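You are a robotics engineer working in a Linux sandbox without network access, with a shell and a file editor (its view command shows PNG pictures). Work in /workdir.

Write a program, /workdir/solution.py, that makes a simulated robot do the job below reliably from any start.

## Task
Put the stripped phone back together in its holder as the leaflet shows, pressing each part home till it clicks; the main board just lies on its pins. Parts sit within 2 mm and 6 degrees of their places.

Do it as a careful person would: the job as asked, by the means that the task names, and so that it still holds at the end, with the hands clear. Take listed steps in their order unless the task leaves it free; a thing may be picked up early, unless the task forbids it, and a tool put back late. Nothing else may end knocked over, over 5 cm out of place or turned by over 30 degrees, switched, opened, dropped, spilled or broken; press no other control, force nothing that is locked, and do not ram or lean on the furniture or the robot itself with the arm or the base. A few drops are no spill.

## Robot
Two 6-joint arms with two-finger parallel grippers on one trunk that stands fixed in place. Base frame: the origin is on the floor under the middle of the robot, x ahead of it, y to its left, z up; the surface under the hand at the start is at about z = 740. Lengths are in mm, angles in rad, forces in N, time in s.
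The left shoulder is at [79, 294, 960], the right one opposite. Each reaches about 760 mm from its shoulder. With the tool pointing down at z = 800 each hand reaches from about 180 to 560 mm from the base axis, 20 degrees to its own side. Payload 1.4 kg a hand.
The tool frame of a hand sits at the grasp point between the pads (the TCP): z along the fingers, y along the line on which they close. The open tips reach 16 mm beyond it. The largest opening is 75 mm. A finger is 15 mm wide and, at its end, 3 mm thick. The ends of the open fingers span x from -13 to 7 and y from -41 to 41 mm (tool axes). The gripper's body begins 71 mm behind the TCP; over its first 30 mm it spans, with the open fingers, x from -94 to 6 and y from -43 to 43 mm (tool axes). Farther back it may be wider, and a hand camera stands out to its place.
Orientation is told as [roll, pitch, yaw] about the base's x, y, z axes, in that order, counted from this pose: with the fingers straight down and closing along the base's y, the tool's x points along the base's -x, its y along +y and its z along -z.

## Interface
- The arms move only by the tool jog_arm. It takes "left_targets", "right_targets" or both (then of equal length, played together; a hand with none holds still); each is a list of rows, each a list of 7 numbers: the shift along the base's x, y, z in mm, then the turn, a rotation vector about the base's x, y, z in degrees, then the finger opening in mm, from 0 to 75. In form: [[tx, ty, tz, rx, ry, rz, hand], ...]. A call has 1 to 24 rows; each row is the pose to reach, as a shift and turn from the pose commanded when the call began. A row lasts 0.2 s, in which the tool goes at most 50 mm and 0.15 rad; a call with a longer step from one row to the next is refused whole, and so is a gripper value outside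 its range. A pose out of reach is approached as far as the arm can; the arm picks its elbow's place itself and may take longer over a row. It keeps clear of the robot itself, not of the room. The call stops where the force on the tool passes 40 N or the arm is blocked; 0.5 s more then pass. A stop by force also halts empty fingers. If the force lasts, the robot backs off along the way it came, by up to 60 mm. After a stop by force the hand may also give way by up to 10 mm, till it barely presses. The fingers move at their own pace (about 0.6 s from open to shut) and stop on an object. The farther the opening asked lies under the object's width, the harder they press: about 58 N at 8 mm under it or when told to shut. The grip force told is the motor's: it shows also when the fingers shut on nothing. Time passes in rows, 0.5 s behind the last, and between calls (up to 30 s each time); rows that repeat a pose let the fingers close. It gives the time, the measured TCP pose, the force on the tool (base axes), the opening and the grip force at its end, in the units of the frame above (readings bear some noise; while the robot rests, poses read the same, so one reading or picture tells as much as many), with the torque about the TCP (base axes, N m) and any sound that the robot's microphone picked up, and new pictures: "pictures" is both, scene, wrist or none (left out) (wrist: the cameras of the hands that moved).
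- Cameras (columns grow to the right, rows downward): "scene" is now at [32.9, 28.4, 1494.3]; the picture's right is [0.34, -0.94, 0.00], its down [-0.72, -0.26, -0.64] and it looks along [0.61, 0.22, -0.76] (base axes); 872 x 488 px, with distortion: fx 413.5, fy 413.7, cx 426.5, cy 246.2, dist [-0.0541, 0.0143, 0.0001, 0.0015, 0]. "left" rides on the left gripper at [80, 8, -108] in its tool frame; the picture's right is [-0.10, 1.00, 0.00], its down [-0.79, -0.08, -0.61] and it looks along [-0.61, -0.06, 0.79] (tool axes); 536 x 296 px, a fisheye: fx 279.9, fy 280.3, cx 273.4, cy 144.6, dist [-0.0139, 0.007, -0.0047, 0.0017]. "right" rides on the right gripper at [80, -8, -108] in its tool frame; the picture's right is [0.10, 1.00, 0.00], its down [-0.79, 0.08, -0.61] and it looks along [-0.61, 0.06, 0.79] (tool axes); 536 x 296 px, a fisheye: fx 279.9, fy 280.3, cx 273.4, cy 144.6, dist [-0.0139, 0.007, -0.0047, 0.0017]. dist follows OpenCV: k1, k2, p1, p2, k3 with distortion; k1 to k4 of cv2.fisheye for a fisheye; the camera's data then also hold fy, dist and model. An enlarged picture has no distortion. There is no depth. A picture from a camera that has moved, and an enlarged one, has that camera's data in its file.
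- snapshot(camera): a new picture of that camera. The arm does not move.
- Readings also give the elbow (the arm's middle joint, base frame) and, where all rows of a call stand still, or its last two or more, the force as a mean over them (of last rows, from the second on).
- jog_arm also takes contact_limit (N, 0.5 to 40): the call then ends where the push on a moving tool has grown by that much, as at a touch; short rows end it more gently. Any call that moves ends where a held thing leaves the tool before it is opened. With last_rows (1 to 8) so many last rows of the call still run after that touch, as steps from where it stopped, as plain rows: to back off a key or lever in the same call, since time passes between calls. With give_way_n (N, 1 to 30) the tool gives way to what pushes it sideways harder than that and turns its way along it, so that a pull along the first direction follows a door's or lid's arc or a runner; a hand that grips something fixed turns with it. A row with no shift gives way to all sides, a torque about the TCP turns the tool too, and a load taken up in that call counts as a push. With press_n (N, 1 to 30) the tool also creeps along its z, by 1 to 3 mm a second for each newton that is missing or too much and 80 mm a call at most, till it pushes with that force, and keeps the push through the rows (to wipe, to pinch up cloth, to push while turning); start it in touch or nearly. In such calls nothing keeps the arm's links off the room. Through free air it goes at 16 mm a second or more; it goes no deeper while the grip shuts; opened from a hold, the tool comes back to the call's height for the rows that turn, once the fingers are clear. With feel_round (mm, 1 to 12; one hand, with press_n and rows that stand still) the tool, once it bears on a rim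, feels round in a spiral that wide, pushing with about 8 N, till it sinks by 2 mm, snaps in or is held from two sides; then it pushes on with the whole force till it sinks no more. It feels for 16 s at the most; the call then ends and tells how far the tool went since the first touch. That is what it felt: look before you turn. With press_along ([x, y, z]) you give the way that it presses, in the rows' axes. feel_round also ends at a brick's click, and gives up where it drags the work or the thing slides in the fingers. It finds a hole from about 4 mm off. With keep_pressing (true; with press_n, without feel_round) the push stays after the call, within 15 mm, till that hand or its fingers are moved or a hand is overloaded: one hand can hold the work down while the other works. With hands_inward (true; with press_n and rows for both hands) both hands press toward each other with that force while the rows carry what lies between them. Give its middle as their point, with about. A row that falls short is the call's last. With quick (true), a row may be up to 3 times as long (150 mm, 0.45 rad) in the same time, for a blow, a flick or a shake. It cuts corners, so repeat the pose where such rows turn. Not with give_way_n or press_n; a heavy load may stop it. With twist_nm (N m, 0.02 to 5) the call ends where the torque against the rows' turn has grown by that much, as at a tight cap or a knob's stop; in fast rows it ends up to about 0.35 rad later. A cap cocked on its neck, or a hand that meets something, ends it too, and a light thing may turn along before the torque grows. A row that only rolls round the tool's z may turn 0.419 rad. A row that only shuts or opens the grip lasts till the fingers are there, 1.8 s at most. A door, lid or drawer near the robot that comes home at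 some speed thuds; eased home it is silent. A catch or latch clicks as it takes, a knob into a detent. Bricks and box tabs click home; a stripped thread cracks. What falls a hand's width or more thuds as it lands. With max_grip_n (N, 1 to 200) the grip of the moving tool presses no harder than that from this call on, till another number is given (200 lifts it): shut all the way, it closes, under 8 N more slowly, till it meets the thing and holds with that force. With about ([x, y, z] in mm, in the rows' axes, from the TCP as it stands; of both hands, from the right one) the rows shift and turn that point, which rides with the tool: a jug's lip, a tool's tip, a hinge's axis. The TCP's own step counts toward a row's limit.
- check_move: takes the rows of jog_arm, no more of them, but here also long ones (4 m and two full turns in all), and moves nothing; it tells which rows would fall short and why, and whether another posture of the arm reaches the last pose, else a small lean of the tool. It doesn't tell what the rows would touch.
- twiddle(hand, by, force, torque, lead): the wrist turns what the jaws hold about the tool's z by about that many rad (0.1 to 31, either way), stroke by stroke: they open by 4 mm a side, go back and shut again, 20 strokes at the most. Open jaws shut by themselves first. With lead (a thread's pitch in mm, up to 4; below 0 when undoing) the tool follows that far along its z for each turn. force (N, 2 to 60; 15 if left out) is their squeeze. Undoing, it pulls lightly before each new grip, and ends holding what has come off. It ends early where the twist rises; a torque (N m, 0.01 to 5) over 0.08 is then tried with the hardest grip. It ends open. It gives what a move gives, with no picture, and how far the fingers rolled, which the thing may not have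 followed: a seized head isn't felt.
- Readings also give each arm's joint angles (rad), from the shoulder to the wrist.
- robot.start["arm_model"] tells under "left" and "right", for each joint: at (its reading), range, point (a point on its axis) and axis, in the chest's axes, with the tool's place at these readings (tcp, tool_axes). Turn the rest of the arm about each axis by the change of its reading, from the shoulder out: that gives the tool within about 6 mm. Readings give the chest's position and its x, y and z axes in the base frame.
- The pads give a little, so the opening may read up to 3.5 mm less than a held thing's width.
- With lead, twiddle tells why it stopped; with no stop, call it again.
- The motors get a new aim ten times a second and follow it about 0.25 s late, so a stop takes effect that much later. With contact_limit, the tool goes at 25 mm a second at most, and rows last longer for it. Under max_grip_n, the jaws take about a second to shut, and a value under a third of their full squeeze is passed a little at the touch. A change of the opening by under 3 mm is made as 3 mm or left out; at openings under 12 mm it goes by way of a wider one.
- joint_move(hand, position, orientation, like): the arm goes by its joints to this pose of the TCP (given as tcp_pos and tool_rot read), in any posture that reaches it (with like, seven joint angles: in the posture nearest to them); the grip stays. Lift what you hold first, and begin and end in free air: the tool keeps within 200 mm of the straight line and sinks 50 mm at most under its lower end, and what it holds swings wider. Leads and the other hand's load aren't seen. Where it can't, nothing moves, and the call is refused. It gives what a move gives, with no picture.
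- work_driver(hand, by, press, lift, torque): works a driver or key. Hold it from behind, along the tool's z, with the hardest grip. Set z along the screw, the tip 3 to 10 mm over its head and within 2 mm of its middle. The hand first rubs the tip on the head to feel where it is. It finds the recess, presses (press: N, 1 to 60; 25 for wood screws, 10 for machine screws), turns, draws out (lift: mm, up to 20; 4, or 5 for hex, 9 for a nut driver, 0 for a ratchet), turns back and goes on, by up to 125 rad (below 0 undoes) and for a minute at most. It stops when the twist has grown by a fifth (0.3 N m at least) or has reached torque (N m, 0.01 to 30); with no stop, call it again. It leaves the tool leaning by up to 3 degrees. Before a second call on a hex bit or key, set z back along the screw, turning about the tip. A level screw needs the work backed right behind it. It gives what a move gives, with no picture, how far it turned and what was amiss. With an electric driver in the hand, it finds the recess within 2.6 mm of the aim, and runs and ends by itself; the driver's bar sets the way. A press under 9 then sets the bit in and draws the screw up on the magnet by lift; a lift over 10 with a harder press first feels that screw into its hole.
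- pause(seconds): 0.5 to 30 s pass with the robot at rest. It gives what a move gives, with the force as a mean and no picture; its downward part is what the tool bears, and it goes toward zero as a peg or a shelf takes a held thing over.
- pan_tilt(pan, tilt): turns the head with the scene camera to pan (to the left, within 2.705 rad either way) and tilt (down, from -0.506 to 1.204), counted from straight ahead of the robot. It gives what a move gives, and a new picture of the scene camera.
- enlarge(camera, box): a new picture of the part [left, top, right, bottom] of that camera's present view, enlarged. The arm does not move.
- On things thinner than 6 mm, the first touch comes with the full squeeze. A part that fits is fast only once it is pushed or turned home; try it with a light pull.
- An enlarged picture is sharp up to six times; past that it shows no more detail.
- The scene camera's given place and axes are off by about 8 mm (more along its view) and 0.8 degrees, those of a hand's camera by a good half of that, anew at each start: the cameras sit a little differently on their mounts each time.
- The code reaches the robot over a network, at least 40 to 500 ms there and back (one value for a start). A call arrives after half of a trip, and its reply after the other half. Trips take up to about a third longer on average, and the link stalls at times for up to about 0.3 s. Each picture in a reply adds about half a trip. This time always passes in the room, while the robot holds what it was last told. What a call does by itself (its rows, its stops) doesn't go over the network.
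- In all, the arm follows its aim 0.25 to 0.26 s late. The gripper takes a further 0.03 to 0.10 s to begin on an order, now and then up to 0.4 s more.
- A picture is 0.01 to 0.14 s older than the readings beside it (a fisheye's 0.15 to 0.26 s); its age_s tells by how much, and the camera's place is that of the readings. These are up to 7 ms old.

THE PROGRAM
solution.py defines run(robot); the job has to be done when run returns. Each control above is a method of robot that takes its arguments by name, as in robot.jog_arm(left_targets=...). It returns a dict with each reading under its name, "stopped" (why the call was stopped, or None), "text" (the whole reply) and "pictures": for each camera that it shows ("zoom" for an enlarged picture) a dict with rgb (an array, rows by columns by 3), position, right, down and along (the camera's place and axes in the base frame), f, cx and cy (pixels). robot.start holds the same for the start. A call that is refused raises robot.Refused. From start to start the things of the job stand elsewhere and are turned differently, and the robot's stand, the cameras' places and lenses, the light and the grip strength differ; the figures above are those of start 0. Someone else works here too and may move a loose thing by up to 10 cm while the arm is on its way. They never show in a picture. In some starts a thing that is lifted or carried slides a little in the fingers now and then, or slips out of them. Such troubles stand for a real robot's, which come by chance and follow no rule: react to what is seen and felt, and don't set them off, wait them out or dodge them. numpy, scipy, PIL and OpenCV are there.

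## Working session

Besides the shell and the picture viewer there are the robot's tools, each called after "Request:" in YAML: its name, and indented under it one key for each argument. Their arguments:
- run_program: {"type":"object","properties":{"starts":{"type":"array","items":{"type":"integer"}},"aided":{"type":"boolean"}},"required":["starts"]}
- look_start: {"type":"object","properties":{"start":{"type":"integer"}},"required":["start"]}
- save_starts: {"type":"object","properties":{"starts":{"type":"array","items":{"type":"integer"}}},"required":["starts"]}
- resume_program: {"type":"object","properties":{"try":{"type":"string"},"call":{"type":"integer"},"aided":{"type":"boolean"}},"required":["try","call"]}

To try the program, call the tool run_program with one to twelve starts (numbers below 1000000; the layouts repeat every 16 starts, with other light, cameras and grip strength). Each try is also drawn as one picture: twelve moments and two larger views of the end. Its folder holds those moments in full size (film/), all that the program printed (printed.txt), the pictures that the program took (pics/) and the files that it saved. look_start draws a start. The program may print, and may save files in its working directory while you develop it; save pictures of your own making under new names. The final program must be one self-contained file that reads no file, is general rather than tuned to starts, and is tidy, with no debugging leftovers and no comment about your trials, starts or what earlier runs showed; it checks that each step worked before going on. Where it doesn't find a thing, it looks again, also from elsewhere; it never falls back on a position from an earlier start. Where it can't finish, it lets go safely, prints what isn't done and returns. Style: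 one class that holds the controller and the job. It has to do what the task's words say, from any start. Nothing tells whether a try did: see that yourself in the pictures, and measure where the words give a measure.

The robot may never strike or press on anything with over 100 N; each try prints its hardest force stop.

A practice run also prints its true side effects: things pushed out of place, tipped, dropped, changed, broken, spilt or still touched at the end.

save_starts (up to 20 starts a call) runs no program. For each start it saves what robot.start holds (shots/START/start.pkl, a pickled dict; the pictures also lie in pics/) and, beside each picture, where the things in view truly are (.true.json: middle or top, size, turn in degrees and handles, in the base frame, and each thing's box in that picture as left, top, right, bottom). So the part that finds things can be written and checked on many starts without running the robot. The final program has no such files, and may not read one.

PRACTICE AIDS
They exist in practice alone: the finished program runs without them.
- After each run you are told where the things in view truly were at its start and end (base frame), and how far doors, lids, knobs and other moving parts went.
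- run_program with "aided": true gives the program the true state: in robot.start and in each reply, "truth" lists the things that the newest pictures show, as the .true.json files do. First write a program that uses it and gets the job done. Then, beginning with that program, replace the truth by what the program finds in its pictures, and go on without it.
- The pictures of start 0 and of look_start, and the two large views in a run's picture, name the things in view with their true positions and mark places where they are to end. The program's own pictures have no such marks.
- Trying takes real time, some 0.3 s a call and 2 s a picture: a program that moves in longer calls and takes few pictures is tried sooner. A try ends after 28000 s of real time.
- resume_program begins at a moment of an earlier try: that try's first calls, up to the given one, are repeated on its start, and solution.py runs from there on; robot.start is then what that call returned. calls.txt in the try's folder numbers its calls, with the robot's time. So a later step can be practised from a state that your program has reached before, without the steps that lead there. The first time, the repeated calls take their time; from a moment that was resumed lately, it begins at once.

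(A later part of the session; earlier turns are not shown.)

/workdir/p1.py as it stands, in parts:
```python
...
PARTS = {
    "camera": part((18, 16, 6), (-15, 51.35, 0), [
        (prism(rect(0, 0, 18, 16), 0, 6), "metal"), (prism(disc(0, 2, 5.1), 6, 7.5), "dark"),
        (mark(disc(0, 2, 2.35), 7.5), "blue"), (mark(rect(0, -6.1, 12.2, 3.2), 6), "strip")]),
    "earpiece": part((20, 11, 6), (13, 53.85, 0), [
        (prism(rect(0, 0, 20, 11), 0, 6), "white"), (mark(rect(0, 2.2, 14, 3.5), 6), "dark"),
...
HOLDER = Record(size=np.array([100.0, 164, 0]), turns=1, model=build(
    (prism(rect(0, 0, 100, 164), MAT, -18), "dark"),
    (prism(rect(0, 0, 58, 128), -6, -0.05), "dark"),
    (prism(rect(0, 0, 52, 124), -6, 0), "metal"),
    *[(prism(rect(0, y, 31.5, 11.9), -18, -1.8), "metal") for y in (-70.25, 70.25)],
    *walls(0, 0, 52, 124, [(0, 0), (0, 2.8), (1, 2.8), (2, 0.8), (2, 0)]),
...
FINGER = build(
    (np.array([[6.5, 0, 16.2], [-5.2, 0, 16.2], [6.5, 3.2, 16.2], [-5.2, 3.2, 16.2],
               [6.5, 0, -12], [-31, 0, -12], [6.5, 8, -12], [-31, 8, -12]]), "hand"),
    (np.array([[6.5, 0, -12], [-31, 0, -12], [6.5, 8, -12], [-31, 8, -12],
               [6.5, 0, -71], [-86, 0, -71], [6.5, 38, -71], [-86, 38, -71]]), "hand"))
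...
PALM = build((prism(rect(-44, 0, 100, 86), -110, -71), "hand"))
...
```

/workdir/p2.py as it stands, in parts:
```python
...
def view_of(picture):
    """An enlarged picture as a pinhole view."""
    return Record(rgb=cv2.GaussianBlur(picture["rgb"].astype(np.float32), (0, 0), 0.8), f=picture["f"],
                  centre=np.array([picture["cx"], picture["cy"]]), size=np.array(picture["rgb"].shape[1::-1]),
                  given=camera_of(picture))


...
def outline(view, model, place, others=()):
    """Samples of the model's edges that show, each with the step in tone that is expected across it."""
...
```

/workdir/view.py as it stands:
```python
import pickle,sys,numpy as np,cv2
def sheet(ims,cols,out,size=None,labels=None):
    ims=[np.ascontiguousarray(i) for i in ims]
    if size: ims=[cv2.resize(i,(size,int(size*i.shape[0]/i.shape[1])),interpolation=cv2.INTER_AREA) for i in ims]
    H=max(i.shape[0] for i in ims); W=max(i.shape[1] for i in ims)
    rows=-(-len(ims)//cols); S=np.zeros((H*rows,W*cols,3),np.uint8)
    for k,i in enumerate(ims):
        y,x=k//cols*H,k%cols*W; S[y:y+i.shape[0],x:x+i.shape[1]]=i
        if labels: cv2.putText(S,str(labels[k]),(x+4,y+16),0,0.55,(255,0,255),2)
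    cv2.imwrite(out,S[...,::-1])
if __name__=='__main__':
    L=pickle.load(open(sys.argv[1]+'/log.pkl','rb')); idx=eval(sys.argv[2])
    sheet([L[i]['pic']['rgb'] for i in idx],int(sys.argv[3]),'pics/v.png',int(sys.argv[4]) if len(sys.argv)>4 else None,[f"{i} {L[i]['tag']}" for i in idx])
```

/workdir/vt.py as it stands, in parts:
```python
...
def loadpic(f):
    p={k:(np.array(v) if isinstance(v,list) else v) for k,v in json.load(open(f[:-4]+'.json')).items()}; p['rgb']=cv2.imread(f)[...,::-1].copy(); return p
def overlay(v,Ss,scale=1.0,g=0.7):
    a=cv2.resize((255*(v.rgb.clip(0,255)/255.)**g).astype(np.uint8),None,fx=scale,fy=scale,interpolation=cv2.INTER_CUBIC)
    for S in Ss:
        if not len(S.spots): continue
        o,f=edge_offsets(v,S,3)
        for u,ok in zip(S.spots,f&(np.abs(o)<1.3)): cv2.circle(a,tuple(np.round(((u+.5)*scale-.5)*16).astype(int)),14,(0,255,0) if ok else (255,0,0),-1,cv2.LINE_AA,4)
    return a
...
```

Request:
run_program:
  starts: [0]

```text
start 0: the program crashed; ended at 134 s after 56 calls; force stops 0; side effects: none; picture: runs/010_start0/film.png
truly, at the start (base frame, mm): main board middle [464.0, 155.0, 756.0], turned -80.0 degrees; processor shield middle [535.0, 80.0, 756.0], turned -58.0 degrees; camera unit middle [595.0, 80.0, 758.0], turned -108.0 degrees; earpiece unit middle [600.0, -130.0, 757.0], turned -78.0 degrees; charging port unit middle [540.0, -133.0, 757.0], turned -160.0 degrees; loudspeaker unit middle [480.0, -130.0, 757.0], turned -65.0 degrees; vibration motor middle [475.0, 80.0, 757.0], turned -90.0 degrees; slim battery middle [560.0, -210.0, 757.0], turned -106.0 degrees; back cover middle [578.0, 165.0, 751.0], turned -90.0 degrees; clamped phone frame middle [530.0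, -25.0, 765.0], turned -90.0 degrees; beige job board middle [530.0, -25.0, 748.0], turned -90.0 degrees
truly, at the end (base frame, mm): main board middle [464.0, 155.0, 756.0], turned -80.0 degrees; processor shield middle [535.0, 80.0, 756.0], turned -58.0 degrees; camera unit middle [595.0, 80.0, 758.0], turned -108.0 degrees; earpiece unit middle [600.0, -130.0, 757.0], turned -78.0 degrees; charging port unit middle [540.0, -133.0, 757.0], turned -160.0 degrees; loudspeaker unit middle [479.0, -42.0, 782.0], turned -90.0 degrees; vibration motor middle [475.0, 80.0, 757.0], turned -90.0 degrees; slim battery middle [560.0, -210.0, 757.0], turned -106.0 degrees; back cover middle [578.0, 165.0, 751.0], turned -90.0 degrees; clamped phone frame middle [530.0, -25.0, 765.0], turned -90.0 degrees; beige job board middle [530.0, -25.0, 748.0], turned -90.0 degrees; rugged phone leaflet middle [797.0, -45.0, 873.0], turned -84.0 degrees; pencil middle [853.0, -418.0, 829.0], turned -29.0 degrees; marker pen middle [883.0, -418.0, 811.0], turned 17.0 degrees; pen middle [856.0, -449.0, 815.0], turned 29.0 degrees; pen pot middle [881.0, -434.0, 789.0], turned -90.0 degrees
4   0.83 -0.92]
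[33 89s] gripped [ 1.15  0.56 -0.16  0.4   0.83 -0.92] 16.40 22.60
[36 96s] fit#8 loudspeaker 0.99 131 [ 1.12  0.49  0.77 -0.02 -0.48  0.32] sd [0.22 0.07 0.37]
[36 96s] in hand [ 1.12  0.49  0.77 -0.02 -0.48  0.32]
[37 96s] fit#9 None 0.72 441 [-1.42 -0.68 -1.92 -0.26 -0.09  0.04] sd [0.05 0.02 0.23]
[38 99s] lined up 0.21 1
[38 99s] hover [-1.93  6.84 21.16  1.79  1.55  0.11] F [-1.9, -0.2, 0.7] [0.003, 0.005, -0.004, 0.003, 0.002, 0.002] 16.40
[39 102s] down [-0.28 -0.35  2.29 -0.56  0.97  0.03] F [-3.5, -1.7, 4.6] [0.003, 0.038, -0.006, 0.005, 0.003, -0.0] 16.40
[41 104s] F3 [ 0.04 -0.52  1.28 -0.75  0.86  0.1 ] F [-3.4, -1.6, 7.3] [0.003, 0.051, 0.008, 0.01, 0.04, 0.002] 16.40
[42 105s] F6 [ 0.68 -0.73  0.17 -0.76  0.69 -0.01] F [-4.7, -2.4, 10.1] [0.004, 0.068, 0.014, 0.023, 0.075, 0.001] 16.40
[43 107s] F10 [ 0.86 -1.31 -0.93 -0.99  0.69  0.04] F [-4.0, -3.1, 14.9] [0.004, 0.088, 0.029, 0.034, 0.127, 0.003] 16.40
[44 109s] F14 [ 1.47 -1.79 -1.74 -1.23  0.64  0.03] F [-3.9, -2.3, 17.3] [0.005, 0.108, 0.043, 0.044, 0.178, 0.004] 16.40
[45 111s] F18 [ 1.54 -2.35 -3.04 -1.42  0.7  -0.07] F [-3.4, -3.3, 23.0] [0.005, 0.129, 0.053, 0.061, 0.23, 0.002] 16.40
[46 112s] F22 [ 2.8  -5.06 -5.55 -2.04  0.37 -0.17] F [-0.9, -2.8, 26.5] [0.006, 0.15, 0.061, 0.07, 0.278, 0.001] 16.40
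[48 115s] relaxed [-0.83 -0.36  2.77 -1.17  1.79  0.01] F [-2.5, -1.3, 2.1] [0.007, 0.011, 0.002, -0.002, 0.02, -0.0] 16.40
[49 116s] open [-0.35 -0.24  2.15 -1.09  1.5  -0.  ] F [-3.1, 0.3, 0.6] [0.006, 0.011, 0.001, -0.002, 0.015, 0.0] 22.30
[52 121s] fit#10 None 0.66 502 [ 0.13  0.28  0.06 -0.   -0.   -0.08] sd [0.06 0.02 0.22]
[52 121s] fit#11 loudspeaker 0.69 191 [0.04 0.5  1.68 4.19 0.34 0.17] sd [0.38 0.31 0.58]
[52 121s] right 0.00 30.00 0.79 0.26 0.83
[52 121s] right 0.00 34.00 0.89 0.35 0.79
[52 121s] right 0.00 38.00 0.99 0.42 0.75
[56 134s] fit#12 earpiece 0.44 198 [ 0.5  -0.22 -1.67 -0.15 -0.02 -2.22] sd [0.05 0.36 0.24]
calls 56 zooms 16 real 216 cpu 24
Traceback (most recent call last):
  File "solution.py", line 968, in run
    job.pick(name, P[0]); job.insert(name, P[0])
    ~~~~~~~~^^^^^^^^^^^^
  File "solution.py", line 837, in pick
    raise Trouble(f"the {name} is not where it was")
<run_path>.Trouble: the earpiece is not where it was
```

```bash
cd /workdir && cat runs/010_start0/printed.txt | head -60; cat > ov.py <<'E'
from vt import *
MODELS={'holder':HOLDER.model,'finger':FINGER,'palm':PALM,**{n:p.model for n,p in PARTS.items()}}
def load(run):
    D=pickle.load(open(run+'/log.pkl','rb')); D['files']=sorted(glob.glob(run+'/pics/*_zoom.png'),key=lambda f:int(f.split('/')[-1].split('_')[0])); return D
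def parts(D,k):
    f=D['fits'][k]; v=view_of(loadpic(D['files'][f['n']])); return f,v,MODELS[f['name'] or 'holder'],[(MODELS[a],b) for a,b in f['others']]
if __name__=='__main__':
    D=load(sys.argv[1]); ims=[];lab=[]; sc=float(sys.argv[4]) if len(sys.argv)>4 else 1
    for k in eval(sys.argv[2]):
        if isinstance(k,str): ims.append(overlay(view_of(loadpic(D['files'][int(k)])),[],sc)); lab.append('pic '+k); continue
        f,v,m,o=parts(D,k); ims.append(overlay(v,[outline(v,m,f['place'],o)],sc)); lab.append(f"#{k} pic{f['n']} {f['share']:.2f}")
    sheet(ims,int(sys.argv[3]),'pics/v.png',None,lab)
E
python3 ov.py runs/010_start0 "[1,2,3,4,5,6,7,8,9,'12','13',10,11,12]" 5 .72
```

```text
[4 4s] fit#0 None 0.85 356 [ -0.32 -12.39  17.33   0.9    0.11  -1.56] sd [0.05 0.75 1.07]
[4 4s] camera [-105.4    65.45  -22.     -0.     -0.    -15.  ]
[4 4s] earpiece [105.4   68.97 -22.    -0.     0.    15.  ]
[4 4s] charging port [107.73   8.52 -22.    -0.    -0.   -67.5 ]
[4 4s] loudspeaker [104.63 -51.15 -22.    -0.     0.    22.5 ]
[4 4s] motor [-105.   -55.8  -22.    -0.    -0.    -0. ]
[4 4s] main board [-180.25  -66.5   -22.     -0.      0.      7.5 ]
[4 4s] battery [184.8  28.8 -22.   -0.   -0.  -15. ]
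[4 4s] back cover [-190.    47.5  -30.    -0.    -0.    -0. ]
[4 4s] shield [-105.6    6.   -22.    -0.     0.    30. ]
[8 28s] fit#1 None 0.91 478 [  2.09   3.45 -12.26  -0.5   -0.95  -0.97] sd [0.02 0.03 0.12]
[11 35s] fit#2 None 0.74 509 [-3.12  4.05  1.55 -0.36  0.94 -0.09] sd [0.04 0.09 0.11]
[13 38s] fit#3 None 0.88 405 [-1.3  -0.54 -0.46 -0.27  0.52  0.31] sd [0.02 0.12 0.09]
[13 38s] state [535.76 -33.   785.8   -1.58] [12.0, -3.0, -36.0, 8.0, 13.0, 53.0] [ 0.29 -0.22 -0.02  0.02 -0.15  0.06]
[19 52s] fit#4 None 0.93 521 [ -0.68   1.67 -10.16   0.25   0.63   0.3 ] sd [0.02 0.02 0.1 ]
[22 60s] fit#5 None 0.85 467 [-0.08  2.88  3.05  0.25 -0.33 -0.1 ] sd [0.04 0.07 0.08]
[24 62s] fit#6 None 0.85 472 [-0.45  0.82  0.68 -0.07 -0.1  -0.04] sd [0.03 0.09 0.07]
[24 62s] state [533.97 -35.87 783.06  -1.59] [-26.0, -21.0, 16.0, 9.0, 0.0, 1.0] [ 0.44  0.44 -0.2   0.01 -0.37 -0.19]
[24 62s] right 4.71 -34.00 -0.20 0.15 0.51
[24 62s] right 4.71 -30.00 -0.11 0.14 0.58
[24 62s] right 1.57 -2.00 -0.01 0.16 0.98
[28 74s] fit#7 loudspeaker 0.96 176 [-1.17 -0.45 -0.09 -0.01  0.    2.52] sd [0.04 0.05 0.35]
[30 80s] pick 0.54 1 [ 0.53  0.21  1.23  0.51  0.97 -0.79]
[31 84s] pick 0.54 1 [ 0.81  0.31  0.83  0.51  0.87 -0.84]
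[32 87s] pick 0.54 1 [ 1.2   0.43 -0.26  0.4   0.83 -0.92]
[33 89s] gripped [ 1.15  0.56 -0.16  0.4   0.83 -0.92] 16.40 22.60
[36 96s] fit#8 loudspeaker 0.99 131 [ 1.12  0.49  0.77 -0.02 -0.48  0.32] sd [0.22 0.07 0.37]
[36 96s] in hand [ 1.12  0.49  0.77 -0.02 -0.48  0.32]
[37 96s] fit#9 None 0.72 441 [-1.42 -0.68 -1.92 -0.26 -0.09  0.04] sd [0.05 0.02 0.23]
[38 99s] lined up 0.21 1
[38 99s] hover [-1.93  6.84 21.16  1.79  1.55  0.11] F [-1.9, -0.2, 0.7] [0.003, 0.005, -0.004, 0.003, 0.002, 0.002] 16.40
[39 102s] down [-0.28 -0.35  2.29 -0.56  0.97  0.03] F [-3.5, -1.7, 4.6] [0.003, 0.038, -0.006, 0.005, 0.003, -0.0] 16.40
[41 104s] F3 [ 0.04 -0.52  1.28 -0.75  0.86  0.1 ] F [-3.4, -1.6, 7.3] [0.003, 0.051, 0.008, 0.01, 0.04, 0.002] 16.40
[42 105s] F6 [ 0.68 -0.73  0.17 -0.76  0.69 -0.01] F [-4.7, -2.4, 10.1] [0.004, 0.068, 0.014, 0.023, 0.075, 0.001] 16.40
[43 107s] F10 [ 0.86 -1.31 -0.93 -0.99  0.69  0.04] F [-4.0, -3.1, 14.9] [0.004, 0.088, 0.029, 0.034, 0.127, 0.003] 16.40
[44 109s] F14 [ 1.47 -1.79 -1.74 -1.23  0.64  0.03] F [-3.9, -2.3, 17.3] [0.005, 0.108, 0.043, 0.044, 0.178, 0.004] 16.40
[45 111s] F18 [ 1.54 -2.35 -3.04 -1.42  0.7  -0.07] F [-3.4, -3.3, 23.0] [0.005, 0.129, 0.053, 0.061, 0.23, 0.002] 16.40
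[46 112s] F22 [ 2.8  -5.06 -5.55 -2.04  0.37 -0.17] F [-0.9, -2.8, 26.5] [0.006, 0.15, 0.061, 0.07, 0.278, 0.001] 16.40
[48 115s] relaxed [-0.83 -0.36  2.77 -1.17  1.79  0.01] F [-2.5, -1.3, 2.1] [0.007, 0.011, 0.002, -0.002, 0.02, -0.0] 16.40
[49 116s] open [-0.35 -0.24  2.15 -1.09  1.5  -0.  ] F [-3.1, 0.3, 0.6] [0.006, 0.011, 0.001, -0.002, 0.015, 0.0] 22.30
[52 121s] fit#10 None 0.66 502 [ 0.13  0.28  0.06 -0.   -0.   -0.08] sd [0.06 0.02 0.22]
[52 121s] fit#11 loudspeaker 0.69 191 [0.04 0.5  1.68 4.19 0.34 0.17] sd [0.38 0.31 0.58]
[52 121s] right 0.00 30.00 0.79 0.26 0.83
[52 121s] right 0.00 34.00 0.89 0.35 0.79
[52 121s] right 0.00 38.00 0.99 0.42 0.75
[56 134s] fit#12 earpiece 0.44 198 [ 0.5  -0.22 -1.67 -0.15 -0.02 -2.22] sd [0.05 0.36 0.24]
calls 56 zooms 16 real 216 cpu 24
Traceback (most recent call last):
  File "solution.py", line 968, in run
    job.pick(name, P[0]); job.insert(name, P[0])
    ~~~~~~~~^^^^^^^^^^^^
  File "solution.py", line 837, in pick
    raise Trouble(f"the {name} is not where it was")
<run_path>.Trouble: the earpiece is not where it was
```

View /workdir/pics/v.png

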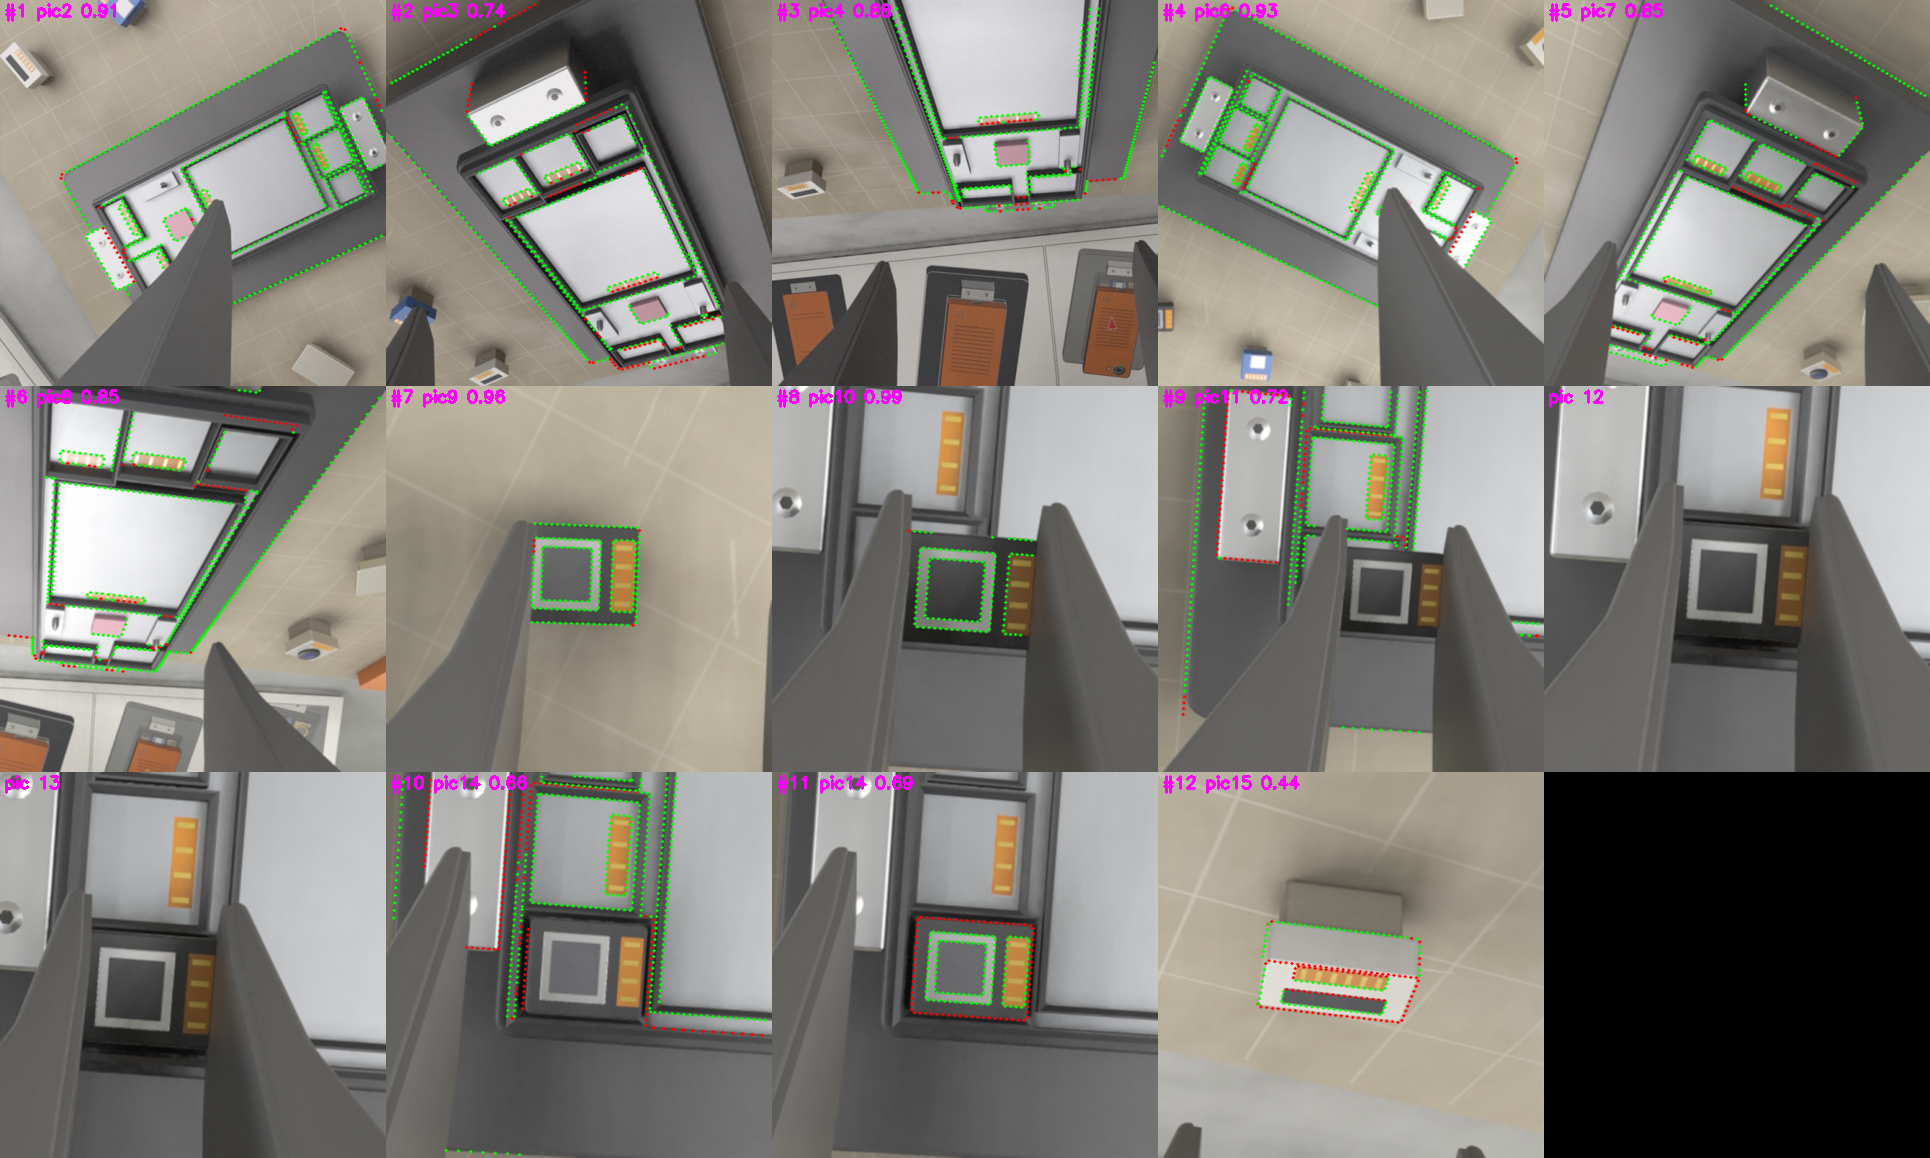

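```bash
cd /workdir && cat runs/010_start0/calls.txt | tr '\n' ';'; python3 ov.py runs/010_start0 "['14','13',9,'15']" 2 1.8
```

```text
1 2.4 s jog_arm;2 4.0 s jog_arm;3 5.3 s pan_tilt;4 7.6 s enlarge;5 25.3 s jog_arm;6 25.4 s enlarge;7 27.8 s jog_arm;8 27.9 s enlarge;9 34.2 s jog_arm;10 35.0 s jog_arm;11 35.1 s enlarge;12 37.8 s jog_arm;13 37.9 s enlarge;14 43.6 s jog_arm;15 45.9 s jog_arm;16 49.9 s jog_arm;17 50.0 s enlarge;18 52.3 s jog_arm;19 52.4 s enlarge;20 58.8 s jog_arm;21 59.6 s jog_arm;22 59.6 s enlarge;23 62.3 s jog_arm;24 62.4 s enlarge;25 70.0 s jog_arm;26 70.8 s jog_arm;27 74.2 s jog_arm;28 74.3 s enlarge;29 77.1 s jog_arm;30 80.5 s jog_arm;31 83.9 s jog_arm;32 87.3 s jog_arm;33 89.1 s jog_arm;34 92.3 s jog_arm;35 95.8 s jog_arm;36 95.8 s enlarge;37 96.0 s enlarge;38 98.9 s jog_arm;39 101.5 s jog_arm;40 101.6 s enlarge;41 103.5 s jog_arm;42 105.3 s jog_arm;43 107.1 s jog_arm;44 108.8 s jog_arm;45 110.7 s jog_arm;46 112.5 s jog_arm;47 112.5 s enlarge;48 114.8 s jog_arm;49 116.4 s jog_arm;50 118.4 s jog_arm;51 120.6 s jog_arm;52 120.7 s enlarge;53 128.0 s jog_arm;54 130.8 s jog_arm;55 134.2 s jog_arm;56 134.2 s enlarge;
```

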